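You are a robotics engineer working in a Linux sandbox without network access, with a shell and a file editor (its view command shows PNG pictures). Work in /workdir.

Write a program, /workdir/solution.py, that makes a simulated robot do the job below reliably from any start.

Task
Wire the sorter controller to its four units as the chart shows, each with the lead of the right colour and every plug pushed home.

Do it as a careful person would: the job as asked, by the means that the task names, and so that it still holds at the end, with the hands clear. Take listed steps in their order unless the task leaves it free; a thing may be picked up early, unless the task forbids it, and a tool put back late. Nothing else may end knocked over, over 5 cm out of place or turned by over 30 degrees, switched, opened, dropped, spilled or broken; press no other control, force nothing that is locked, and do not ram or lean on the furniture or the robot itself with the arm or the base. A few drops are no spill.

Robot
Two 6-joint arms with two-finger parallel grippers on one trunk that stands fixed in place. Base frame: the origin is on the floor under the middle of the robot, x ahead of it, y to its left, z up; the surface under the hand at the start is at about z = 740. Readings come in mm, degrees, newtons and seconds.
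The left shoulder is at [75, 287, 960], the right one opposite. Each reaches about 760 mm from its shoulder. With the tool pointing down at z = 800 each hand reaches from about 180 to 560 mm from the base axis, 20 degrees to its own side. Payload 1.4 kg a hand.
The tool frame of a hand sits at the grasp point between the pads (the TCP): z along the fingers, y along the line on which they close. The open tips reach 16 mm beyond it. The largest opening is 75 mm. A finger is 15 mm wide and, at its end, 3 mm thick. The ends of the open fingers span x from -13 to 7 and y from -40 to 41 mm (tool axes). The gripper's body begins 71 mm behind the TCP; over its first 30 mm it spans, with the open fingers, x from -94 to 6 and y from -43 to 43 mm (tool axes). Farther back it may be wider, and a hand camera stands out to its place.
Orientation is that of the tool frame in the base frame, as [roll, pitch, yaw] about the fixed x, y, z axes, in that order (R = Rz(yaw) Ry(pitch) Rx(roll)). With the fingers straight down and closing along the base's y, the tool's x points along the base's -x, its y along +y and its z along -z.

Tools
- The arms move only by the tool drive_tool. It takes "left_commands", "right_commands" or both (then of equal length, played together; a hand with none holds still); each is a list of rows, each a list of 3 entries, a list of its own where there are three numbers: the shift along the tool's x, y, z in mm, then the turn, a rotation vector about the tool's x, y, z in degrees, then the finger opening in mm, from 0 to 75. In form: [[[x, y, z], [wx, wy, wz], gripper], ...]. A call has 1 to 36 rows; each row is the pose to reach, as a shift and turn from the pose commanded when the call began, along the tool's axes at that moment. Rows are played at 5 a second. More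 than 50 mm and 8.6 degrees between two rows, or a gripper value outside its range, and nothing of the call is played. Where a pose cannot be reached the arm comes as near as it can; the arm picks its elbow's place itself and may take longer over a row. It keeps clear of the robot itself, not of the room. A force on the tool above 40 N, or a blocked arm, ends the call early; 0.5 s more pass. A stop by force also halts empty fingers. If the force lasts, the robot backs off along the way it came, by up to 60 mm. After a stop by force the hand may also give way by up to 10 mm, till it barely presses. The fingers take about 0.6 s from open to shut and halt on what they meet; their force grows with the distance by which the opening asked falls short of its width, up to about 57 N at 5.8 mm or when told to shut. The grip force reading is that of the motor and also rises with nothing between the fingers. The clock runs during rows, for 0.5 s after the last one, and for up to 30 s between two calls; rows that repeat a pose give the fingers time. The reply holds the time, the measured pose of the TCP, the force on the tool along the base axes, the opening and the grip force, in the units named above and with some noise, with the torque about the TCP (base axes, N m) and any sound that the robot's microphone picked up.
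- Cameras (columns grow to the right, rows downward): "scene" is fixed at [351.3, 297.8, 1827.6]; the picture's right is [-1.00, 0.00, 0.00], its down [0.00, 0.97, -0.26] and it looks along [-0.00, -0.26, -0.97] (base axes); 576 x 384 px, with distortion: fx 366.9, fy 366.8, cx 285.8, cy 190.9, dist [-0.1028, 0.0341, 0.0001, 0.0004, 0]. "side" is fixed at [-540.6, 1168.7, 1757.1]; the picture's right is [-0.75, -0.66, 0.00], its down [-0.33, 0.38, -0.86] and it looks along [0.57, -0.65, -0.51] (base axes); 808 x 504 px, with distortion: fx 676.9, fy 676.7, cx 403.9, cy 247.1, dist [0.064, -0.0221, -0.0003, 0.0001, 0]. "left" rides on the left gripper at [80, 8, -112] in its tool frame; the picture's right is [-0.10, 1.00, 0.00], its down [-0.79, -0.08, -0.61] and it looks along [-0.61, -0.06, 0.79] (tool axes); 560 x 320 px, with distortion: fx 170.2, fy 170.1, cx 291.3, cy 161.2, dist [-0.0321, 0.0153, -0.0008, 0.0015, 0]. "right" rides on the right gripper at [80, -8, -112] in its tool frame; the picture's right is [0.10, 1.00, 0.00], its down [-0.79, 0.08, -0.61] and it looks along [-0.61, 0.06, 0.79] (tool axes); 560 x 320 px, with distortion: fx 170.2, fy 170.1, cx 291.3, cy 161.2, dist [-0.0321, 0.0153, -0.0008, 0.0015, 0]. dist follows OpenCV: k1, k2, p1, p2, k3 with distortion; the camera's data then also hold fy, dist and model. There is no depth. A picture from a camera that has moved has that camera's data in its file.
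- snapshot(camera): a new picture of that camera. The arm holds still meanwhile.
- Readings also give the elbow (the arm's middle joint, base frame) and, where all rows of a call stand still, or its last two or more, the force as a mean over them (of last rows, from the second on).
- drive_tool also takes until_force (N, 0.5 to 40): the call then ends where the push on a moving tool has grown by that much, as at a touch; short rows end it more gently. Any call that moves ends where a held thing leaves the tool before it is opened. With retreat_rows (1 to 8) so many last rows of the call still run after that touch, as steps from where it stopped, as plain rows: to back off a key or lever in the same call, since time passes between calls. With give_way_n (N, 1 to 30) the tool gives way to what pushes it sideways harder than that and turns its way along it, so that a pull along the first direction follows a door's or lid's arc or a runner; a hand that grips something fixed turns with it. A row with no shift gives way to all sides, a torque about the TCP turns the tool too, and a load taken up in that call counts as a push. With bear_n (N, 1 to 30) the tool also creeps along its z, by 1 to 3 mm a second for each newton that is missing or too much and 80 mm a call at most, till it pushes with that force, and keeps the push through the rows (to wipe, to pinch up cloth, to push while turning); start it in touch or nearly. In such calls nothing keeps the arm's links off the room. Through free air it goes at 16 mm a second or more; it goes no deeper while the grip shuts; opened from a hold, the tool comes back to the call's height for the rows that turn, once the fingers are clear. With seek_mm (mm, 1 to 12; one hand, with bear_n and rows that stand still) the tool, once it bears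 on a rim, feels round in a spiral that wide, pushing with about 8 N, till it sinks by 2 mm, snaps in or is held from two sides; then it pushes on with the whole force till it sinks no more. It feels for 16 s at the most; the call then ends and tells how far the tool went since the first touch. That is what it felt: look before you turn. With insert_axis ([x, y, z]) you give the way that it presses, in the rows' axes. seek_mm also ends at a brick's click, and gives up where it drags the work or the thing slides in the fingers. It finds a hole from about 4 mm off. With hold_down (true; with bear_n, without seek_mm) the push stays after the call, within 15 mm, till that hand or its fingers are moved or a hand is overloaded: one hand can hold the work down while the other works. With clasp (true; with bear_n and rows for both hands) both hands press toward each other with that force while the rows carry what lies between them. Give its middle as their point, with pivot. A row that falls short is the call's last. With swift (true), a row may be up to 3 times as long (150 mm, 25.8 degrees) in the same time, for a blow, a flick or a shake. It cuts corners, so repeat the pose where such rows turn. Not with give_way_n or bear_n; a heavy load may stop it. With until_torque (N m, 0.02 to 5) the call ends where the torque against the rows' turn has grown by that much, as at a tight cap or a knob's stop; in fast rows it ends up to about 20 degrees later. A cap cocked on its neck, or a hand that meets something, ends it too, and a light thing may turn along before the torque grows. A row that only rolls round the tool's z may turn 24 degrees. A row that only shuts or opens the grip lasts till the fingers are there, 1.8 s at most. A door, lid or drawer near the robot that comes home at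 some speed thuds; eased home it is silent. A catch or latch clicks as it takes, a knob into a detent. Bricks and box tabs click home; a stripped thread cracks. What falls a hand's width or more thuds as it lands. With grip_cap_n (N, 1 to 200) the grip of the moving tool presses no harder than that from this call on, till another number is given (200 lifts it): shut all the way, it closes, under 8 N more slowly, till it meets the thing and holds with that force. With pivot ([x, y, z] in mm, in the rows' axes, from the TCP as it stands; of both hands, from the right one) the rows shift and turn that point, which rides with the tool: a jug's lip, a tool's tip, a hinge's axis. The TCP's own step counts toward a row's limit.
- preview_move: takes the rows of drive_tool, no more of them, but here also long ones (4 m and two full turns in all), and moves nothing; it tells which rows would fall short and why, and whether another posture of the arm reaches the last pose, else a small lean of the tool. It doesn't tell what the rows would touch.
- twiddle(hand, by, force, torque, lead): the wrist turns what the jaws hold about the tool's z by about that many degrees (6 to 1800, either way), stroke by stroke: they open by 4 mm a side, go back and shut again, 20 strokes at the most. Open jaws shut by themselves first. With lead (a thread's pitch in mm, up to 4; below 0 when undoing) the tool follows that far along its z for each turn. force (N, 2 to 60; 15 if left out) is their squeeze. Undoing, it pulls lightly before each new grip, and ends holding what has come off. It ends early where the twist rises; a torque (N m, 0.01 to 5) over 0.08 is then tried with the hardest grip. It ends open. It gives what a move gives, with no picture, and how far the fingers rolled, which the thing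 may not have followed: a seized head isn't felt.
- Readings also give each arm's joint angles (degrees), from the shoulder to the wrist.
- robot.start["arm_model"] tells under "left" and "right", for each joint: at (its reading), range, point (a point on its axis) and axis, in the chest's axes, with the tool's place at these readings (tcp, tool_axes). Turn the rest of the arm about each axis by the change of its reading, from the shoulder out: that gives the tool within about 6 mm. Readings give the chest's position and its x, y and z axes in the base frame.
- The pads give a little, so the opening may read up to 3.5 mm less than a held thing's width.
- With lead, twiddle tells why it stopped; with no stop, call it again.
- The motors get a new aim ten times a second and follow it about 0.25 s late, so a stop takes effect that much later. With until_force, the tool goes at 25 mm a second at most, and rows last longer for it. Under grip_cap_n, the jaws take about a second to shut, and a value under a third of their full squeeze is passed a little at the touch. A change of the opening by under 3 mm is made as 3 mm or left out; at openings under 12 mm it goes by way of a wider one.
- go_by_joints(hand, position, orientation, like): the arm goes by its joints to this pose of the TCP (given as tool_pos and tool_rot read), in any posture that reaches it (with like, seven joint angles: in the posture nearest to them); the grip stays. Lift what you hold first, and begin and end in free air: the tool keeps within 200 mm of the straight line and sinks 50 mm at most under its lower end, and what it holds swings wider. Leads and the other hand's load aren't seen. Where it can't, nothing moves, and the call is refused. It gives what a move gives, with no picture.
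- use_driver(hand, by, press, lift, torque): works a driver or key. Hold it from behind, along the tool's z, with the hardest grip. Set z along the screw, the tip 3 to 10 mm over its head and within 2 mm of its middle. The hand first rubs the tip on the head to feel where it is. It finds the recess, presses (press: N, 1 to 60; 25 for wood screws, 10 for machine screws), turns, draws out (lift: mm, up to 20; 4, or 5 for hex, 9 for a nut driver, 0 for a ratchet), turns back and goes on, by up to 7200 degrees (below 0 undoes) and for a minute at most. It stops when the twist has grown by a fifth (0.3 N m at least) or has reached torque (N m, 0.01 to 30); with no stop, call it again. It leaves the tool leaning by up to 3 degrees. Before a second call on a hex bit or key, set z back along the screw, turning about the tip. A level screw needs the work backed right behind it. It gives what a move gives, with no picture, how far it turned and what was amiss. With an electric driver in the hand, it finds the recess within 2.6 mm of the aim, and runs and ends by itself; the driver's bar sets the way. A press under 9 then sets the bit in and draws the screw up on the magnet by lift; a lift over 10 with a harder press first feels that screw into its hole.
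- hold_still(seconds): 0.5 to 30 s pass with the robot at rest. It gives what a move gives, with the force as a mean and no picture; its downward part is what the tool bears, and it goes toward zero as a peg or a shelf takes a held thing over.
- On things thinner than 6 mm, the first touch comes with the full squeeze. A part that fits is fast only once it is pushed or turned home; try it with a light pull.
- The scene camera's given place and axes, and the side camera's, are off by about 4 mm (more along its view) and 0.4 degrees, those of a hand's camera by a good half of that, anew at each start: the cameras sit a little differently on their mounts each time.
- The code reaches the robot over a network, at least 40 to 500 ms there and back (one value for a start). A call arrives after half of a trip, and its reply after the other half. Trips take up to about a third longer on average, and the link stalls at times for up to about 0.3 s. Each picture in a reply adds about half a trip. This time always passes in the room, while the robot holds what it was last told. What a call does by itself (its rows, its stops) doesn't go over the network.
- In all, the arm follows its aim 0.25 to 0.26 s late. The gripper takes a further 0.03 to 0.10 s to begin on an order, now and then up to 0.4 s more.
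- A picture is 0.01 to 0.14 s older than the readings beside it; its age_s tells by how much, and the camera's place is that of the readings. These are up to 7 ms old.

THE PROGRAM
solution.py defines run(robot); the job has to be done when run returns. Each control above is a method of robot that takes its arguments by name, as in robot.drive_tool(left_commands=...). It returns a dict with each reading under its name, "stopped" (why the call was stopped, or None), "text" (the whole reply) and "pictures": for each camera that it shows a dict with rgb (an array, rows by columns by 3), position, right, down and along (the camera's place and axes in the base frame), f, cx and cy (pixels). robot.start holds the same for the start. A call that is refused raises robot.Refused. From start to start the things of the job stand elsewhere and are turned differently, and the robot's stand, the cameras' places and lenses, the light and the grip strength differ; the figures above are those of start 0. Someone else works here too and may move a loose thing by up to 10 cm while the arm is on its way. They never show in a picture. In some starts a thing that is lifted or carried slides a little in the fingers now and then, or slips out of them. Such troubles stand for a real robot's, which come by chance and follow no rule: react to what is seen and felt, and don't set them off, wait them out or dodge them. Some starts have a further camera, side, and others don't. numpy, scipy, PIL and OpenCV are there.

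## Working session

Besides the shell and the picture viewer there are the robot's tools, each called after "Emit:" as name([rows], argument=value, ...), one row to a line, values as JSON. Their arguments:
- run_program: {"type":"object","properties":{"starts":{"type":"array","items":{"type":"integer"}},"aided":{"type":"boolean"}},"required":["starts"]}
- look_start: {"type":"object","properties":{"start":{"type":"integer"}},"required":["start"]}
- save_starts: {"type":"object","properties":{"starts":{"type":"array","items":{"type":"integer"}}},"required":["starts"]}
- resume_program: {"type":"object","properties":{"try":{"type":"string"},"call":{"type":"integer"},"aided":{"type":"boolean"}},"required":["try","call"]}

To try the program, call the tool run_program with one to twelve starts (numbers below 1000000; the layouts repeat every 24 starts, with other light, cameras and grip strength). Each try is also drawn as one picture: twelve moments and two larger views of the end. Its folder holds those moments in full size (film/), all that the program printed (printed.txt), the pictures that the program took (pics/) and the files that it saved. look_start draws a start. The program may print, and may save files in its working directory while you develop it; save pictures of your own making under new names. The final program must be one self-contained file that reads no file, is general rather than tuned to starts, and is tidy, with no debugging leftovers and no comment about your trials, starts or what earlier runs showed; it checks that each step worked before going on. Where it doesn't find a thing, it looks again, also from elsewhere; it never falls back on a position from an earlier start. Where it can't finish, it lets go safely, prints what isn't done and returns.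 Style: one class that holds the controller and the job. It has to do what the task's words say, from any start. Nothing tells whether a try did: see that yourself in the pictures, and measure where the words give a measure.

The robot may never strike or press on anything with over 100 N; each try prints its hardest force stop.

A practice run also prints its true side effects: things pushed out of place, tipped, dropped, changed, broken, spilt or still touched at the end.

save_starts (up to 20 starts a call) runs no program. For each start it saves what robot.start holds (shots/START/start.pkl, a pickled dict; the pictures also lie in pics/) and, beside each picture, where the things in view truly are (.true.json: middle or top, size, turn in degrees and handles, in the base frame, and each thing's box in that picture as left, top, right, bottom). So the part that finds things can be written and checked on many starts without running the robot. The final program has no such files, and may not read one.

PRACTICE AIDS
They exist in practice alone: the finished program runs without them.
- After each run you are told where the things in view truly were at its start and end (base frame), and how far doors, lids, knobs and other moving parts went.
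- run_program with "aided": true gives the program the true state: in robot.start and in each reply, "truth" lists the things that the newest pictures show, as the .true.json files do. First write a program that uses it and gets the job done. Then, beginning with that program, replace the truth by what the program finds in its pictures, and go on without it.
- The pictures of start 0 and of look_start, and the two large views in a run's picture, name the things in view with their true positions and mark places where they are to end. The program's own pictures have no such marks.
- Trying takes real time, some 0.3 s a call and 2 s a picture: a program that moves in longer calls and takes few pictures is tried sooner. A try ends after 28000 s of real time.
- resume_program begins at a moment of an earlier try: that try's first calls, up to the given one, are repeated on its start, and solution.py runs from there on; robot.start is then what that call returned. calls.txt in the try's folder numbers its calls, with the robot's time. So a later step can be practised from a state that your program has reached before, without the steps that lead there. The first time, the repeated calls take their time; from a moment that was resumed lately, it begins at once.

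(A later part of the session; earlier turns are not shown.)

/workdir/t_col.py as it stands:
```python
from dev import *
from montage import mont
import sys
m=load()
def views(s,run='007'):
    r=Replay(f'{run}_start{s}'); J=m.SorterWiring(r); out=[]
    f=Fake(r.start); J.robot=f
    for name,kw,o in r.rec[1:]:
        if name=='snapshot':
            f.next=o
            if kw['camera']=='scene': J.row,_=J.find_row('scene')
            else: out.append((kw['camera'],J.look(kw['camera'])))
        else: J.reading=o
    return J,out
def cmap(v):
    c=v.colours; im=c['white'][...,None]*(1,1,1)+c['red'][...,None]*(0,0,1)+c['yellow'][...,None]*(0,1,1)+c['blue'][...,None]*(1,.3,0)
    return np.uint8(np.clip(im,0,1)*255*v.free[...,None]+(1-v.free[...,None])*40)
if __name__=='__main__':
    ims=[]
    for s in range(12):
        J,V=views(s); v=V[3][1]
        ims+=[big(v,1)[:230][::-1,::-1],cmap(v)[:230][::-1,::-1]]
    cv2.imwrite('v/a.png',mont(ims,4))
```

```bash
cd /workdir && cat src/50_plugs.py mk.py exp/rec.py exp/common.py exp/e3.py dev.py
```

```text
    # ------------------------------------------------------------------ finding plugs

    def mark_white(self, view):
        """Adds the map of white: what is pale and brighter than the bench around it."""
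        view.boxes = np.zeros(view.free.shape, np.uint8)
        for number, solid in enumerate(self.row_solids(), 1):
            self.paint_solid(view, view.boxes, solid, number)
        view.boxes = cv2.dilate(view.boxes, np.ones((3, 3)))
        plain = view.free * (view.boxes == 0) * (view.pale > 0.5) * (view.brightness > 0.5)
        corner, cell, size = np.array([-330.0, -690.0]), 3.0, (150, 460)
        cells = corner + cell * self.grid(*map(np.arange, size))
        cells = self.pixels(view, np.c_[cells, np.full(len(cells), 7.0)]).reshape(*size, 2)
        shade, known = self.sample(view.brightness, cells), self.sample(np.float32(plain), cells) > 0.99
        spread = [cv2.GaussianBlur(np.float32(layer), (0, 0), 8) + 1e-4 for layer in (shade * known, known)]
        shade = np.uint8(np.clip(np.where(known, shade, spread[0] / spread[1]) * 130, 0, 255))
        shade = np.float32(cv2.medianBlur(shade, 21)) / 130
        rows, columns = np.indices(view.free.shape)
        places, view.depth = self.on_plane(view, np.stack([columns, rows], -1), 7.0)
        view.places, view.depth = places.reshape(*rows.shape, 3), view.depth.reshape(rows.shape)
        ground = self.sample(shade, np.clip((view.places[..., :2] - corner) / cell, 0, np.subtract(size, 1))[..., ::-1])
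        view.colours["white"] = np.float32(view.pale * np.clip((view.brightness / ground - 1.05) / 0.1, 0, 1))

    def evidence(self, view, colour, place):
        """1 where the picture shows a plug's colour, -1 where not, 0 where it cannot tell."""
        match = view.colours[colour]
        signs = (2 * match - 1) * view.unblocked
        same = [number for number, box in enumerate(self.BOXES, 1) if box[4] == colour]
        signs[np.isin(view.boxes, same)] = 0
        if place[0] > 0:
            signs[(view.boxes > 0) & (match < 0.5)] = 0
        return np.float32(signs)

    def plug_template(self, view, colour, pose):
        """Weights for the evidence around a plug in that pose, and their upper left pixel."""
        def outline(points):
            return self.pixels(view, self.apply(pose, points))

        def taper(*rings):
            return outline([(x, r * np.cos(a), r * np.sin(a)) for x, r in rings for a in np.arange(8) * np.pi / 4])

        low, high = self.body_solid()
        body = self.grid(*zip(low, high))
        around = outline(self.grid(*zip(low - (12, 4, 3), high + (7, 4, 3))))
        if around.min() < -999:
            return None, None
        corner = np.floor(around.min(0)) - 2
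        layers = np.zeros(np.int32(around.max(0) - corner + 4)[::-1], np.uint8)
        parts = [(around, 1), (taper((-28, 4.5), (-48, 5.5)), 0), (taper((-28, 4.2), (-42, 2.8)), 2)]
        if colour == "white":
            parts += [(outline(body), 0), (outline(body[body[:, 2] > 0]), 2)]
        else:
            parts += [(outline(body), 2)]
        for pixels, layer in parts:
            self.paint(layers, pixels - corner, layer)
        inside, outside = layers == 2, layers == 1
        return np.float32(inside / max(1, inside.sum()) - outside / max(1, outside.sum())), corner

    def match_plug(self, view, signs, colour, middle, yaw, pitch):
        """Score and pose of the best place near the middle for a plug with these angles."""
        lean = np.radians(pitch)
        height = 14 * abs(np.sin(lean)) + 7 * np.cos(lean)
        centre = self.on_plane(view, self.pixels(view, middle[None]), height)[0][0]
        pose = self.pose(centre, yaw, pitch) @ self.pose((14, 0, 0))
        template, corner = self.plug_template(view, colour, pose)
        if template is None or template.size > 90000:
            return -2.0, pose
        play = int(2 + 8 * view.focus[0] / np.linalg.norm(centre - view.pose[:3, 3]))
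        window = np.indices(np.array(template.shape) + 2 * play)[::-1].transpose(1, 2, 0) + corner - play
        scores = cv2.matchTemplate(self.sample(signs, window, cv2.INTER_NEAREST), template, cv2.TM_CCORR)
        _, score, _, shift = cv2.minMaxLoc(scores)
        pose[:3, 3] += self.on_plane(view, self.pixels(view, centre[None]) + shift - play, height)[0][0] - centre
        return score, pose

    def find_plugs(self, view, colour, near=None, within=60.0):
        """The plugs of a colour that lie on the bench in a picture, the likeliest first."""
        mask = (view.colours[colour] > 0.5) & (view.unblocked > 0)
        if colour in ("white", "blue"):
            mask &= view.boxes == 0
        thickness = cv2.distanceTransform(np.uint8(mask), cv2.DIST_L2, 5) * view.depth / view.focus[0]
        x, y = view.places[..., 0], view.places[..., 1]
        bulky = cv2.distanceTransform(np.uint8(thickness < 14), cv2.DIST_L2, 5) * view.depth / view.focus[0] < 30
        thickness[(x < -270) | (x > 125) | (np.abs(y) > 505) | (view.depth > 480) | bulky] = 0
        if near is not None:
            thickness[np.hypot(x - near[0], y - near[1]) > within] = 0
        plugs = []
        while thickness.max() > (3.0 if colour == "white" else 4.2) and len(plugs) < 10:
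            middle = view.places[np.unravel_index(thickness.argmax(), thickness.shape)]
            thickness[np.hypot(x - middle[0], y - middle[1]) < 16] = 0
            plugs.append(self.measure_plug(view, colour, middle))
        found = []
        for plug in sorted(plugs, key=lambda plug: -plug.score):
            if plug.score > 1.25 and all(self.apart(plug, other) > 24 for other in found):
                found.append(plug)
        return found

    def tail(self, view, colour, pose):
        """How much more of a lead shows behind a plug in that pose than before it."""
        back, aside = self.grid(np.arange(18, 62, 3.0), np.linspace(-1, 1, 21)).T
        eye, shares = self.apply(np.linalg.inv(pose), view.pose[:3, 3]), []
        for way in (-1, 1):
            points = np.c_[way * back - 14, aside * (2 + 0.012 * (back - 18) ** 2), 0.08 * (18 - back)]
            open_to_view = ~self.behind([self.body_solid()], eye, points, -3.0)
            seen = self.sample(view.colours[colour], self.pixels(view, self.apply(pose, points))) * open_to_view
            shares.append(seen.reshape(-1, 21).max(1).sum() / max(4, open_to_view[10::21].sum()))
        return min(shares[0], 1.0) - min(shares[1], 1.0)

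    def measure_plug(self, view, colour, middle):
        """Fits a plug lying on the bench to a patch of its colour."""
        signs = self.evidence(view, colour, middle)
        matches = [self.match_plug(view, signs, colour, middle, yaw, 0) for yaw in range(-180, 180, 15)]
        score, pose = max(matches, key=lambda match: match[0] + 0.4 * self.tail(view, colour, match[1])
                          + 0.08 * match[1][0, 0])
        for turns, pitches in (((-8, -4, 0, 4, 8), (0,)), ((-4, 0, 4), (0, 10, 20))):
            if score > 0.7:
                middle, yaw = self.apply(pose, (-14, 0, 0)), self.angles(pose)[0]
                matches = [(*self.match_plug(view, signs, colour, middle, yaw + turn, pitch), pitch)
                           for turn in turns for pitch in pitches]
                score, pose, _ = max(matches, key=lambda match: match[0] - 0.004 * match[2])
        return SimpleNamespace(colour=colour, pose=pose, score=score + 0.3 * self.tail(view, colour, pose),
                               range=np.linalg.norm(pose[:3, 3] - view.pose[:3, 3]))

    def apart(self, plug, other):
        return np.linalg.norm(self.apply(plug.pose, (-14, 0, 0)) - self.apply(other.pose, (-14, 0, 0)))

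"""build solution.py from src (+ recorder + an experiment)"""
import sys, dev
s=dev.source()
if len(sys.argv)>1:
    s+=open('exp/rec.py').read()+open('exp/common.py').read()+open(f'exp/{sys.argv[1]}.py').read()
compile(s,'solution.py','exec'); open('solution.py','w').write(s); print(len(s.splitlines()),'lines')


# ---------------------------------------------------------------- development recorder
import pickle as _pickle, time as _time, traceback as _tb
np.set_printoptions(precision=1, suppress=True, linewidth=220)
_LOG = []
def log(*a):
    if not _LOG: _LOG.append(open("log.txt", "w"))
    print(*a, file=_LOG[0], flush=True)
class Recorder:
    def __init__(s, robot):
        s.r = robot; s.start = robot.start; s.Refused = robot.Refused; s.n = 0
        s.f = open("rec.pkl", "wb"); _pickle.dump(("start", {}, s.start), s.f)
    def __getattr__(s, name):
        def call(**kw):
            try:
                o = getattr(s.r, name)(**kw)
            except s.Refused as e:
                _pickle.dump((name, kw, "REFUSED " + str(e)), s.f); log("REFUSED", name, e); raise
            s.n += 1
            _pickle.dump((name, kw, dict(o)), s.f); s.f.flush()
            return o
        return call
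def f1(a): return '[' + ' '.join('%.1f' % x for x in a) + ']'
def st(J, h, tag, target=None):
    T = J.tool(h); r = J.reading
    log(J.robot.n, tag, 'tip', f1(J.apply(T, J.FINGERTIP)), '' if target is None else 'err ' + f1(J.apply(T, J.FINGERTIP) - J.apply(target, J.FINGERTIP)) + f1(J.angles(T @ np.linalg.inv(target))),
        'F', r[h + '_wrist_force'], 'w', r[h + '_width'], r['stopped'] or '', r.get('sound', ''))
def refine(J, v, p):
    prior = np.diag([0.03, 0.03, 0.07, 2, 2, 0.7]) ** 2
    f = J.fit(v, J.plug_edges, np.linalg.inv(v.pose) @ p.pose, prior, (3, 2, 1.5))
    P = v.pose @ f.pose
    log('   plug', round(p.score, 2), f1(P[:3, 3]), f1(J.angles(P)), round(f.agree, 2))
    return P
def held(J, h, grip):
    v = J.look(h)
    prior = np.diag([0.02, 0.05, 0.02, 2, 1.5, 2]) ** 2
    f = J.fit(v, J.plug_edges, np.linalg.inv(v.on_tool) @ grip, prior, (3, 2, 1.5), np.ones_like(v.free))
    Q = v.pose @ f.pose; log(J.robot.n, '  held', f1(Q[:3, 3]), f1(J.angles(Q)), round(f.agree, 2), f1(f.twist[3:]), round(v.match.agree, 2))
    return v.on_tool @ f.pose
def run(robot):
    J = SorterWiring(Recorder(robot)); h = 'left'; o = 'right'
    J.row, sc = J.find_row("scene")
    J.arms[h].opening = 34; J.arms[o].opening = 50
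    J.move(h, J.hand_pose((-170, 300, 200), 0, 30), J.hand_pose((-165, 280, 125), 0, 30))
    J.move(o, J.hand_pose((-165, -100, 135), 0, 30)); J.look(o)
    for colour, sock in (('red', 'GATES'), ('yellow', 'SENSOR')):
        J.move(h, J.hand_pose((-165, 280, 125), 0, 30))
        v = J.look(h)
        p = max(J.find_plugs(v, colour), key=lambda p: p.pose[1, 3] * (p.score > 1.6))
        P = p.pose
        for back, up in ((15, 40), (6, 18), (0, 1.5)):
            yaw = J.angles(P)[0]; G = J.pose((P[0, 3], P[1, 3], 0), yaw)
            T = J.hand_pose(J.apply(G, (-20 - back, 0, up)), yaw)
            J.move(h, T, step=20 if up == 40 else 6)
            v = J.look(h); st(J, h, f'looked {v.match.agree:.2f}', T)
            ps = J.find_plugs(v, colour, P[:2, 3])
            if ps: P = refine(J, v, ps[0])
        J.set_fingers(h, 0); st(J, h, 'shut')
        grip = held(J, h, np.linalg.inv(J.tool(h)) @ P)
        J.move(h, J.pose((-10, 0, 35)) @ J.tool(h), step=10)
        S = lambda x, y=0, z=0: J.pose((x, J.SOCKETS[sock] + y, J.SOCKET_Z + z))
        for back in (40, 16):
            T = S(-back) @ np.linalg.inv(grip)
            J.move(h, T, step=15 if back == 40 else 5); st(J, h, f'stand {back}', T)
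            grip = held(J, h, grip)
        J.move(o, J.hand_pose((-90, J.SOCKETS[sock] - 170, 110), 35, 35), J.hand_pose((-48, J.SOCKETS[sock] - 100, 70), 70, 40)); v = J.look(o); st(J, o, f'observer {v.match.agree:.2f}')
        grip = held(J, h, grip); L = J.PIN[colour]
        def rel(): Q = J.tool(h) @ grip; return f1(Q[:3, 3] - S(0)[:3, 3]) + f1(J.angles(Q))
        for k, (dy, dz) in enumerate([(0, 8), (0, 4), (0, 3), (0, 2), (0, -4), (0, -3), (0, -2), (4, 0), (3, 0), (2, 0), (-4, 0), (-3, 0), (-2, 0), (0, 1), (0, 0)]):
            T = S(-L - 3, dy, dz) @ np.linalg.inv(grip)
            J.move(h, T, step=6); J.settle(h, T, 0.5); a = rel()
            if k in (0, 14): J.look(o)
            J.move(h, S(-L + 4, dy, dz) @ np.linalg.inv(grip), step=1.5); b = rel(); Fb = J.reading[h + '_wrist_force']
            x = (J.tool(h) @ grip)[0, 3]
            J.press(h, S(x, dy, dz) @ np.linalg.inv(grip), S(x)[:3, 3], [1, 2, 3, 4, 4, 4, 4, 4], 0.8)
            log(J.robot.n, (dy, dz), a, b, Fb, rel(), J.reading[h + '_wrist_force'], J.reading['stopped'] or '')
            if k in (0, 14): J.look(o); held(J, h, grip)
            if k < 14:
                x, y, z = (J.tool(h) @ grip)[:3, 3] - S(0)[:3, 3]
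                J.press(h, S(x, y, z) @ np.linalg.inv(grip), S(x)[:3, 3], [2, 0, -2 if x > -L + 4 else 0, 0])
        for F in (8, 12, 16, 20, 25, 30):
            x = (J.tool(h) @ grip)[0, 3]
            J.press(h, S(x) @ np.linalg.inv(grip), S(x)[:3, 3], [*np.linspace(4, F, 7), F, F, F, *np.linspace(F, 4, 6), 4, 4], 0.5)
            log(J.robot.n, 'peak', F, rel(), J.reading[h + '_wrist_force'], [l for l in J.reading['text'].splitlines() if not l.startswith(('left', 'right', 'chest', 't:'))])
            if F in (12, 20, 30): J.look(o)
        held(J, h, grip)
        x = (J.tool(h) @ grip)[0, 3]; J.press(h, S(x) @ np.linalg.inv(grip), S(x)[:3, 3], [2, 1, 0, 0], 0.5)
        J.set_fingers(h, 30); st(J, h, 'opened', T)
        J.move(h, J.pose((-25, 0, 30)) @ J.tool(h), step=8); v = J.look(h); J.look(o)
        J.move(o, J.hand_pose((-90, J.SOCKETS[sock] - 200, 130), 35, 35))
        J.arms[h].opening = 34
"""offline helpers: assemble the class, replay saved pictures"""
import glob, pickle, types, numpy as np, cv2, os
np.set_printoptions(precision=2,suppress=True,linewidth=200)
def source(parts=None):
    return ''.join(open(f).read() for f in sorted(glob.glob('/workdir/src/*.py')))
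def load():
    m=types.ModuleType('sol'); exec(compile(source(),'/workdir/v/asm.py','exec'),m.__dict__); open('/workdir/v/asm.py','w').write(source()); return m
class Fake:
    def __init__(s,start): s.start=start; s.next=None
    def snapshot(s,camera): return s.next
def draw(J,view,edges,pose,im,k,col=(0,255,0)):
    e=edges(np.linalg.inv(pose)[:3,3],1.5); uv=J.project(view,J.apply(pose,e[:,:3]))
    for a in uv:
        if a[0]>-999: cv2.circle(im,tuple(np.int32(((a+.5)*k-.5)*8)),7,col,-1,cv2.LINE_AA,3)
def big(view,k): return cv2.resize(np.uint8(255*view.rgb[...,::-1]**.8),None,fx=k,fy=k,interpolation=cv2.INTER_CUBIC)
def records(run):
    f=open(glob.glob(f'/workdir/runs/{run}/rec.pkl')[0],'rb'); out=[]
    while True:
        try: out.append(pickle.load(f))
        except EOFError: return out
class Replay:
    class Refused(Exception): pass
    class Ended(BaseException): pass
    def __init__(s,run): s.rec=records(run); s.start=s.rec[0][2]; s.n=0
    def __getattr__(s,name):
        def call(**kw):
            s.n+=1
            if s.n>=len(s.rec) or s.rec[s.n][0]!=name: raise s.Ended(f'{s.n} {name}')
            o=s.rec[s.n][2]
            if isinstance(o,str): raise s.Refused(o)
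            return o
        return call
def replay_views(m,run,upto=10**9):
    """runs look() over every hand picture of a recorded run"""
    R=records(run); f=Fake(R[0][2]); J=m.SorterWiring(f); out={}
    for n,(name,kw,o) in enumerate(R[:upto+1]):
        if n==0 or isinstance(o,str): continue
        if name=='snapshot':
            f.next=o
            if kw['camera']=='scene': J.row,_=J.find_row('scene')
            elif kw['camera'] in J.HANDS: out[n]=J.look(kw['camera']); out[n].tool=J.tool(kw['camera']); out[n].reading=J.reading
        elif 't' in o: J.reading=o
    return J,out
def zoom(J,v,P,K=8,size=(300,220),extra=()):
    im=big(v,K); 
    raw=im.copy(); draw(J,v,J.plug_edges,np.linalg.inv(v.pose)@P,im,K)
    for pts in extra:
        for a in J.pixels(v,J.apply(P,pts)): cv2.circle(im,tuple(np.int32((a+.5)*K)),2,(255,0,255),-1)
    c=np.int32(J.pixels(v,J.apply(P,[(-14,0,0)]))[0]*K); c=np.clip(c,size,[560*K-size[0],320*K-size[1]])
    return [i[c[1]-size[1]:c[1]+size[1],c[0]-size[0]:c[0]+size[0]][::-1,::-1] for i in (raw,im)]
```

```bash
cd /workdir && cat lay.py show.py montage.py t_plug.py; ls runs runs/011_start2 shots shots/0 v | head -120; cat runs/011_start2/log.txt | cut -c1-250 | tail -75
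```

```text
from geo import *
from montage import mont
def top(p,z,xr=(200,760),yr=(-620,620),k=0.6):
    R,t=camRt(p)
    xs=np.arange(xr[1],xr[0],-1/k); ys=np.arange(yr[1],yr[0],-1/k)
    X=np.stack(np.broadcast_arrays(xs[:,None],ys[None,:],z),-1)
    uv=proj(p,R,t,X).astype(np.float32)
    return cv2.remap(p['rgb'][...,::-1].copy(),uv[...,0],uv[...,1],cv2.INTER_CUBIC)
def truth(s):
    th={}
    for f in glob.glob(f'shots/{s}/pics/*.true.json'):
        for t in json.load(open(f))['things']: th[(t['name'],tuple(t['centre']))]=t
    return list(th.values())
if __name__=='__main__':
  for b in range(2):
    ims=[]
    for s in range(12*b,12*b+12):
        st=pickle.load(open(f'shots/{s}/start.pkl','rb'))
        c='scene' if s not in(6,18) else 'side'
        im=top(st['pictures'][c],810.,k=.5)
        for x in range(300,701,100): cv2.line(im,(0,int((760-x)*.5)),(8,int((760-x)*.5)),(0,0,255))
        for t in truth(s):
            if 'plug' in t['name']:
                c=np.array(t['centre'][:2]); a=np.radians(t['yaw']+90); d=np.array([np.cos(a),np.sin(a)]); n=np.array([-d[1],d[0]])
                q=np.array([c+d*i*20+n*j*8 for i,j in[(1,1),(1,-1),(-1,-1),(-1,1)]])
                cv2.polylines(im,[np.int32(np.c_[620-q[:,1],760-q[:,0]]*.5*8)],True,(255,0,255),1,cv2.LINE_AA,3)
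        cv2.putText(im,str(s),(15,20),0,0.7,(0,0,255),2); ims.append(im)
    cv2.imwrite(f'v/lay{b}.png',mont(ims,3))
"""show.py RUN n1 n2 ... : crops of the hand pictures of a recorded run"""
from dev import *
from montage import mont
import sys
def crop(o,n,K=3,box=(75,215,200,380)):
    c,p=list(o['pictures'].items())[0]; im=p['rgb'][...,::-1]
    if c in('left','right'): im=im[::-1,::-1]
    if box: im=im[box[0]:box[1],box[2]:box[3]]
    im=cv2.resize(np.uint8(255*(im/255.)**.8),None,fx=K,fy=K,interpolation=cv2.INTER_CUBIC); cv2.putText(im,f'{n}{c[0]}',(3,16),0,.6,(255,0,255),2); return im
if __name__=='__main__':
    R=records(sys.argv[1]); full='f' in sys.argv; ns=[int(a) for a in sys.argv[2:] if a!='f']
    near=lambda n:next(k for k in range(n,0,-1) if R[k][0]=='snapshot')
    ims=[crop(R[near(n)][2],near(n),1,None) if full else crop(R[near(n)][2],near(n),2.5,(100,240,190,370)) for n in ns]
    cv2.imwrite('/workdir/v/a.png',mont(ims,min(len(ims),3 if full else 4)))
import cv2, numpy as np, sys, os
def mont(ims, cols):
    h=max(i.shape[0] for i in ims); w=max(i.shape[1] for i in ims)
    rows=(len(ims)+cols-1)//cols
    M=np.zeros((rows*h,cols*w,3),np.uint8)
    for k,i in enumerate(ims):
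        M[k//cols*h:k//cols*h+i.shape[0],k%cols*w:k%cols*w+i.shape[1]]=i
    return M
if __name__=='__main__':
    for b in range(2):
        ims=[]
        for s in range(b*6,b*6+6):
            im=cv2.imread(f'shots/{s}/pics/000_scene.png'); cv2.putText(im,str(s),(5,20),0,0.7,(0,0,255),2); ims.append(im)
        cv2.imwrite(f'v/scene{b}.png',mont(ims,3))
import glob,pickle
def L(run,n,flip=True):
    r=f'{run:03d}_*' if isinstance(run,int) else run; f=glob.glob(f'runs/{r}/snap_{n:03d}*.pkl')[0]
    c,p=list(pickle.load(open(f,'rb'))['pictures'].items())[0]
    im=p['rgb'][...,::-1]
    return (im[::-1,::-1] if c in('left','right') and flip else im).copy()
def Z(im,k,g=1.0): return cv2.resize(np.clip(255*(im/255.)**g,0,255).astype(np.uint8),None,fx=k,fy=k,interpolation=cv2.INTER_CUBIC)
from t_col import *
import time, lay
for s in range(12):
    J,V=views(s); T=[t for t in lay.truth(s) if 'plug' in t['name']]
    off=None; lines=[]; t0=time.time(); D=[]
    for k,(h,v) in enumerate(V):
        for c in J.CHART:
            for p in J.find_plugs(v,c):
                cen=J.apply(J.row@p.pose,((J.PIN[c]-28)/2,0,0))
                tt=min([t for t in T if t['name'].startswith(c)],key=lambda t:np.linalg.norm(cen-t['centre']))
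                D.append((k,c,p,cen-tt['centre'],(J.angles(p.pose)[0]-tt['yaw']-90+180)%360-180,T.index(tt)))
    off=np.median([d[3] for d in D],0); good=[d for d in D if np.linalg.norm(d[3]-off)<16]; bad=[d for d in D if np.linalg.norm(d[3]-off)>=16]
    print(s,'best',*[T[i]['name'][0]+'%.1f'%max([round(d[2].score,2) for d in good if d[5]==i]+[0]) for i in range(len(T))],
     '| yaw',*['%d%s%.1f:%d'%(d[0],d[1][0],d[2].score,d[4]) for d in good if abs(d[4])>14],'| false',*['%d%s%.1f(%d,%d)'%(d[0],d[1][0],d[2].score,*d[2].pose[:2,3]) for d in bad])
runs:
002_start1
004_start0
005_start8
006_start10
006_start3
007_start0
007_start1
007_start10
007_start11
007_start2
007_start3
007_start4
007_start5
007_start6
007_start7
007_start8
007_start9
008_start2
009_start2
010_start2
010_start7
011_start2

runs/011_start2:
calls.txt
film
film.png
log.txt
pics
printed.txt
rec.pkl
solution.py

shots:
0
1
10
11
12
13
14
15
16
17
18
19
2
20
21
22
23
3
4
5
6
7
8
9

shots/0:
pics
start.pkl

v:
O.pkl
a.png
a10.png
a3.png
asm.py
b.png
lay0.png
lay1.png
scene0.png
scene1.png
scene2.png
scene3.png
   plug 1.91 [-77.6 384.4 7.1] [3.3 0.2 0.4] 0.72
12 looked 0.90 tip [-100.8 387.8 1.9] err [-3.3 4.5 0.4][0.1 0.2 0.1] F [-1.0, 0.7, 1.7] w 34.2  
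   plug 1.82 [-78.7 386.2 7.2] [1.6 -0.4 0.2] 0.87
13 shut tip [-97.9 387.6 3.0]  F [-1.4, 0.0, 0.4] w 15.0  
14   held [-78.4 386.5 8.2] [1.5 -0.2 0.3] 0.8 [0.2 0.6 1.1] 0.87
16 stand 40 tip [-59.8 187.6 33.5] err [-0.5 1.2 1.1][-0.1 -0.1 0.3] F [-0.5, 1.5, 0.6] w 14.8  
17   held [-39.3 185.3 37.4] [-0.2 0.4 0.6] 0.9 [-0.0 0.3 -0.4] 0.91
18 stand 16 tip [-36.5 187.5 32.4] err [-1.2 1.3 -0.6][0.0 0.1 0.2] F [-1.5, 2.1, -0.6] w 14.8  
19   held [-18.8 184.1 37.5] [-0.1 -0.6 0.3] 0.82 [-0.5 0.2 0.4] 0.92
21 observer 0.71 tip [-49.1 85.6 76.8]  F [-1.1, -1.6, -0.1] w 50.0  
22   held [-19.2 184.0 37.7] [0.0 -0.9 0.5] 0.79 [-0.7 -0.2 0.2] 0.92
28 (0, 8) [-12.7 0.2 7.9][-0.1 0.1 0.0] [-9.3 0.5 7.4][0.0 -0.5 0.2] [-3.5, 1.0, -0.1] [-8.2 1.1 8.6][0.0 -0.0 0.1] [-2.7, -0.2, -0.5] 
30   held [-10.5 185.3 45.8] [-0.1 0.9 0.2] 0.86 [-0.6 0.1 1.0] 0.92
37 (0, 4) [-14.5 0.0 3.0][-0.2 -0.2 -0.0] [-11.3 0.8 1.0][-0.1 -1.1 0.3] [-3.3, 0.8, 0.4] [-9.8 1.3 2.2][0.2 0.0 -0.0] [-3.5, -0.1, -2.3] 
44 (0, 3) [-11.5 0.7 3.9][0.2 0.2 0.1] [-10.9 -0.1 0.5][0.0 -0.8 0.2] [-3.1, 0.2, 0.0] [-10.1 -1.1 0.1][-0.1 0.0 -0.4] [-0.7, -1.2, -2.8] 
51 (0, 2) [-12.1 -1.2 3.7][-0.1 0.0 -0.0] [-10.6 -0.5 0.4][-0.3 -0.8 0.0] [-3.3, 0.6, -0.1] [-9.6 -1.0 0.2][-0.1 0.0 -0.5] [-2.7, -0.2, -3.7] 
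58 (0, -4) [-12.8 -0.5 -4.5][-0.1 0.0 0.1] [-10.3 -1.5 -1.9][-0.4 -0.2 -0.1] [-4.6, 1.6, 1.8] [-8.2 -0.9 -0.4][0.1 0.2 -0.3] [-2.3, -0.8, -1.0] 
65 (0, -3) [-12.6 0.9 -2.2][0.2 -0.2 0.0] [-10.1 -1.0 -1.6][-0.3 -0.4 -0.2] [-2.9, 0.8, 2.0] [-7.9 -1.0 -0.3][0.1 0.5 -0.3] [-2.3, -1.5, -0.4] 
72 (0, -2) [-13.6 0.4 -3.4][-0.0 -0.1 0.0] [-10.9 -1.4 -1.4][-0.3 -0.6 -0.1] [-3.3, 1.3, 0.4] [-8.5 -1.0 -0.2][0.1 0.6 -0.4] [-4.2, 0.9, -2.7] 
79 (4, 0) [-13.4 4.9 -0.4][0.1 0.0 -0.0] [-11.1 4.7 -1.8][0.0 -0.8 0.4] [-2.7, 0.7, 0.9] [-9.9 5.2 -0.7][0.3 0.1 0.1] [-3.0, -0.5, -2.1] 
86 (3, 0) [-12.6 3.1 -0.3][-0.1 -0.1 -0.1] [-11.1 3.6 -0.6][-0.3 -0.8 0.1] [-2.7, 0.6, 0.3] [-9.9 3.8 0.9][0.2 0.1 0.1] [-0.7, -2.5, -2.3] 
93 (2, 0) [-11.9 2.1 2.1][0.1 0.1 -0.0] [-11.0 3.1 -2.4][-0.2 -0.9 0.5] [-3.8, 0.9, 0.3] [-9.9 3.5 -1.7][0.1 0.0 0.2] [-3.2, -1.2, 0.7] 
100 (-4, 0) [-13.8 -4.6 0.6][-0.1 -0.2 -0.0] [-11.5 -0.2 -2.6][0.3 -1.1 0.7] [-3.0, 1.2, 0.4] [-8.5 -1.4 -0.2][0.5 0.5 0.2] [-1.1, -0.5, -0.1] 
107 (-3, 0) [-12.9 -3.7 1.0][-0.1 0.0 -0.2] [-11.0 -1.5 -1.5][0.0 -0.9 0.6] [-3.5, 0.8, 0.3] [-8.2 -1.3 -0.1][0.4 0.4 0.4] [-1.8, -0.8, -1.2] 
114 (-2, 0) [-13.8 -2.3 -0.1][-0.1 -0.1 0.1] [-10.1 -0.6 -2.8][-0.1 -0.9 0.1] [-2.1, 0.0, 1.1] [-8.4 -1.0 0.2][0.1 0.1 -0.1] [-2.7, 0.1, -2.1] 
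121 (0, 1) [-13.0 0.0 1.6][0.1 0.2 -0.0] [-11.0 0.9 -0.1][0.2 -0.6 0.3] [-3.2, 1.0, 0.8] [-9.1 -0.8 0.1][0.0 0.1 -0.5] [-2.6, -1.0, -2.6] 
129 (0, 0) [-12.1 -0.5 0.8][-0.0 0.0 -0.1] [-12.9 -0.3 -4.5][-0.3 -1.2 0.1] [-2.8, 1.0, -0.1] [-9.4 -1.0 0.2][0.1 0.7 -0.7] [-1.2, -1.8, -2.6] 
131   held [-9.4 184.0 38.5] [-0.1 1.8 -0.5] 0.79 [-0.2 0.1 0.9] 0.87
132 peak 8 [-8.4 -1.0 -0.5][0.0 0.3 -0.5] [-2.7, 0.8, -1.8] []
133 peak 12 [-7.3 -0.9 -0.5][0.1 0.3 -0.5] [-2.4, -0.2, -0.3] []
135 peak 16 [-5.4 -1.0 -0.5][0.0 0.3 -0.7] [-2.6, 1.2, -3.0] []
136 peak 20 [-1.2 -1.0 -0.3][0.3 0.9 -0.5] [-1.7, 1.0, -2.2] ['heard: snap']
138 peak 25 [-0.9 -0.6 -0.5][0.0 0.2 -0.3] [-4.7, 0.9, -3.5] []
139 peak 30 [-2.6 -0.6 -0.8][-0.5 -1.3 -1.5] [-0.6, -0.9, -4.8] ['stops so far: 1', 'stopped in row 15 (left hand): the arm was blocked; the commanded pose is now the measured one']
141   held [-2.4 184.2 38.5] [-0.4 -0.7 -1.3] 0.72 [-1.0 -0.7 -0.1] 0.93
143 opened tip [-14.0 187.7 34.9] err [17.0 1.5 2.9][0.7 2.3 0.8] F [-0.9, -1.1, -0.1] w 29.8  
151 looked 0.87 tip [-120.1 444.5 40.0] err [-2.5 3.4 -0.0][0.1 -0.6 -0.2] F [-2.6, -0.5, 1.2] w 33.8  
   plug 2.1 [-84.0 439.5 6.8] [-3.3 1.1 0.1] 0.73
153 looked 0.80 tip [-115.4 444.9 19.5] err [-5.5 3.8 1.5][0.2 -0.5 0.2] F [-2.2, -1.5, 0.8] w 33.8  
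   plug 2.1 [-83.9 440.6 6.4] [-5.0 0.6 -0.1] 0.88
155 looked 0.85 tip [-106.2 444.2 2.1] err [-2.3 1.9 0.6][-0.2 -0.3 0.4] F [-2.0, -0.1, 2.0] w 33.8  
   plug 1.99 [-85.7 441.0 7.7] [-5.4 1.1 0.6] 0.75
156 shut tip [-104.4 444.3 2.1]  F [0.1, -0.1, 0.7] w 15.0  
157   held [-86.0 441.1 9.0] [-6.2 1.9 0.6] 0.8 [-0.5 0.0 1.5] 0.85
159 stand 40 tip [-61.8 294.2 31.2] err [-3.1 3.0 -0.1][-0.1 -0.3 0.2] F [-1.3, -0.3, 0.5] w 15.0  
160   held [-41.6 291.4 37.6] [-1.1 -0.2 0.5] 0.82 [-0.5 -0.0 0.3] 0.88
161 stand 16 tip [-37.4 293.7 29.3] err [-3.2 2.7 -1.7][-0.1 -0.6 0.1] F [-2.1, 0.5, -0.2] w 15.0  
162   held [-20.0 290.3 36.6] [-0.9 0.6 0.1] 0.84 [-0.8 -0.2 0.5] 0.84
164 observer 0.70 tip [-45.4 191.3 73.9]  F [-2.3, -1.6, 0.7] w 50.0  
165   held [-19.7 290.3 36.7] [-1.2 1.1 0.2] 0.84 [-0.3 -0.1 0.1] 0.86
172 (0, 8) [-16.0 0.1 8.1][0.0 0.1 -0.2] [-11.5 0.5 8.2][0.1 -0.2 -0.0] [-2.8, 0.2, 0.3] [-10.2 1.2 9.5][0.1 0.3 0.1] [-2.5, -1.0, -0.1] 
174   held [-11.3 290.3 44.8] [0.0 0.8 -0.2] 0.88 [0.4 0.1 -0.1] 0.8
181 (0, 4) [-16.8 0.1 2.5][0.1 -0.1 0.2] [-12.7 0.9 2.1][0.3 -0.6 0.3] [-2.6, -0.4, 0.2] [-11.6 1.1 3.6][0.3 0.3 0.2] [-1.0, -1.3, -0.9] 
188 (0, 3) [-16.6 0.7 3.3][0.0 0.1 -0.0] [-12.6 0.2 1.7][0.1 -0.6 0.2] [-2.1, 0.2, -0.1] [-11.3 0.8 2.6][0.2 0.2 0.1] [-4.0, -0.5, -0.5] 
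195 (0, 2) [-16.0 -0.3 2.1][0.0 0.1 0.2] [-12.6 0.1 0.2][0.0 -0.7 0.1] [-2.4, 0.1, 1.1] [-11.3 1.1 0.9][0.3 0.2 -0.1] [-2.0, -0.6, -0.8] 
202 (0, -4) [-17.3 0.6 -5.7][0.1 -0.2 0.1] [-12.5 -0.1 -3.4][0.0 -0.6 0.1] [-2.8, 1.1, 0.7] [-10.6 -0.3 -1.5][0.2 0.2 0.1] [-4.1, -0.5, 0.6] 
209 (0, -3) [-16.9 0.2 -2.4][-0.1 -0.2 0.2] [-12.6 0.2 -3.9][0.0 -0.3 0.1] [-2.3, 0.1, 1.2] [-11.6 0.8 -2.5][0.2 0.3 -0.2] [-3.9, -0.3, -0.5] 
216 (0, -2) [-17.6 -0.1 -2.9][0.1 -0.3 0.1] [-10.9 -1.1 -1.1][0.0 -0.4 -0.0] [-3.2, 0.9, 3.3] [-8.5 -0.5 0.4][0.0 0.5 -0.2] [-3.4, 0.3, -0.2] 
223 (4, 0) [-16.9 4.4 0.1][0.1 -0.1 0.1] [-13.0 4.2 -1.7][-0.1 -0.6 -0.1] [-3.1, 0.0, 0.5] [-11.7 4.7 -0.7][0.1 0.1 -0.1] [-3.7, 1.0, -1.5] 
230 (3, 0) [-17.6 4.1 -0.4][0.1 -0.2 0.1] [-13.0 3.2 -0.5][-0.0 -0.5 -0.1] [-3.1, 0.7, 0.4] [-11.7 3.6 0.7][0.2 0.2 -0.1] [-2.0, 0.6, -1.8] 
237 (2, 0) [-17.2 2.5 -1.1][0.0 -0.3 0.1] [-13.0 2.2 -0.3][0.0 -0.4 0.1] [-2.5, 0.0, 0.1] [-11.5 2.6 0.4][0.3 0.3 0.1] [-3.9, -0.2, -0.8] 
244 (-4, 0) [-16.4 -4.1 -1.8][0.1 -0.2 -0.1] [-12.9 -4.1 -3.8][0.1 -0.8 0.2] [-2.9, 1.7, 0.7] [-10.9 -2.3 -1.6][0.5 0.2 0.6] [-3.8, 0.1, -0.8] 
251 (-3, 0) [-17.3 -4.1 -3.8][-0.0 -0.6 0.5] [-12.8 -2.8 -4.0][0.2 -0.9 0.6] [-0.4, -0.6, 1.2] [-11.6 -2.1 -2.4][0.4 0.1 0.4] [-1.7, -0.7, 0.2] 
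258 (-2, 0) [-18.8 -2.8 -5.2][-0.1 -0.7 0.4] [-12.9 -0.6 -4.0][0.2 -1.1 0.2] [-2.7, 0.3, 1.2] [-11.8 0.2 -3.6][0.3 -0.2 0.3] [-2.1, -0.5, 0.2] 
265 (0, 1) [-18.3 0.3 -3.4][0.1 -0.6 0.4] [-12.8 1.5 -3.3][0.3 -1.1 0.5] [-2.7, 1.1, -0.4] [-11.7 2.3 -2.3][0.3 0.1 0.3] [-2.9, -0.6, -1.1] 
273 (0, 0) [-20.6 0.7 -6.2][-0.2 -1.2 0.4] [-13.2 -0.1 -4.7][-0.0 -1.0 0.3] [-1.7, -1.0, 0.8] [-12.1 0.7 -3.8][0.2 -0.1 0.3] [-2.5, -0.5, -1.2] 
275   held [-12.2 290.9 34.4] [0.4 -0.7 0.4] 0.86 [-0.3 0.1 -0.1] 0.78
276 peak 8 [-12.0 0.7 -3.5][0.2 -0.1 0.4] [-3.1, 0.6, 0.1] ['stops so far: 1']
277 peak 12 [-11.9 0.7 -3.2][-0.0 -0.2 0.5] [-4.4, 1.4, -0.5] ['stops so far: 1']
279 peak 16 [-11.9 0.7 -3.2][-0.0 -0.2 0.5] [-4.1, -0.1, 0.5] ['stops so far: 1']
280 peak 20 [-12.0 0.3 -3.2][-0.1 -0.2 0.5] [-3.4, -0.7, 0.3] ['stops so far: 1']
282 peak 25 [-25.1 4.0 -6.0][-0.5 -3.2 1.1] [-2.7, -0.2, 0.7] ['stops so far: 2', 'stopped in row 15 (left hand): the arm was blocked; the commanded pose is now the measured one']
283 peak 30 [-16.6 0.6 5.9][0.1 1.4 -0.9] [-2.0, -0.3, 0.1] ['stops so far: 3', 'stopped in row 15 (left hand): the arm was blocked; the commanded pose is now the measured one']
285   held [-14.4 290.0 47.0] [0.7 1.2 -0.9] 0.85 [1.8 -0.6 2.3] 0.8
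287 opened tip [-25.0 292.6 32.2] err [8.3 1.6 1.4][0.0 2.7 -0.9] F [-0.4, -0.9, 0.7] w 30.0  
```

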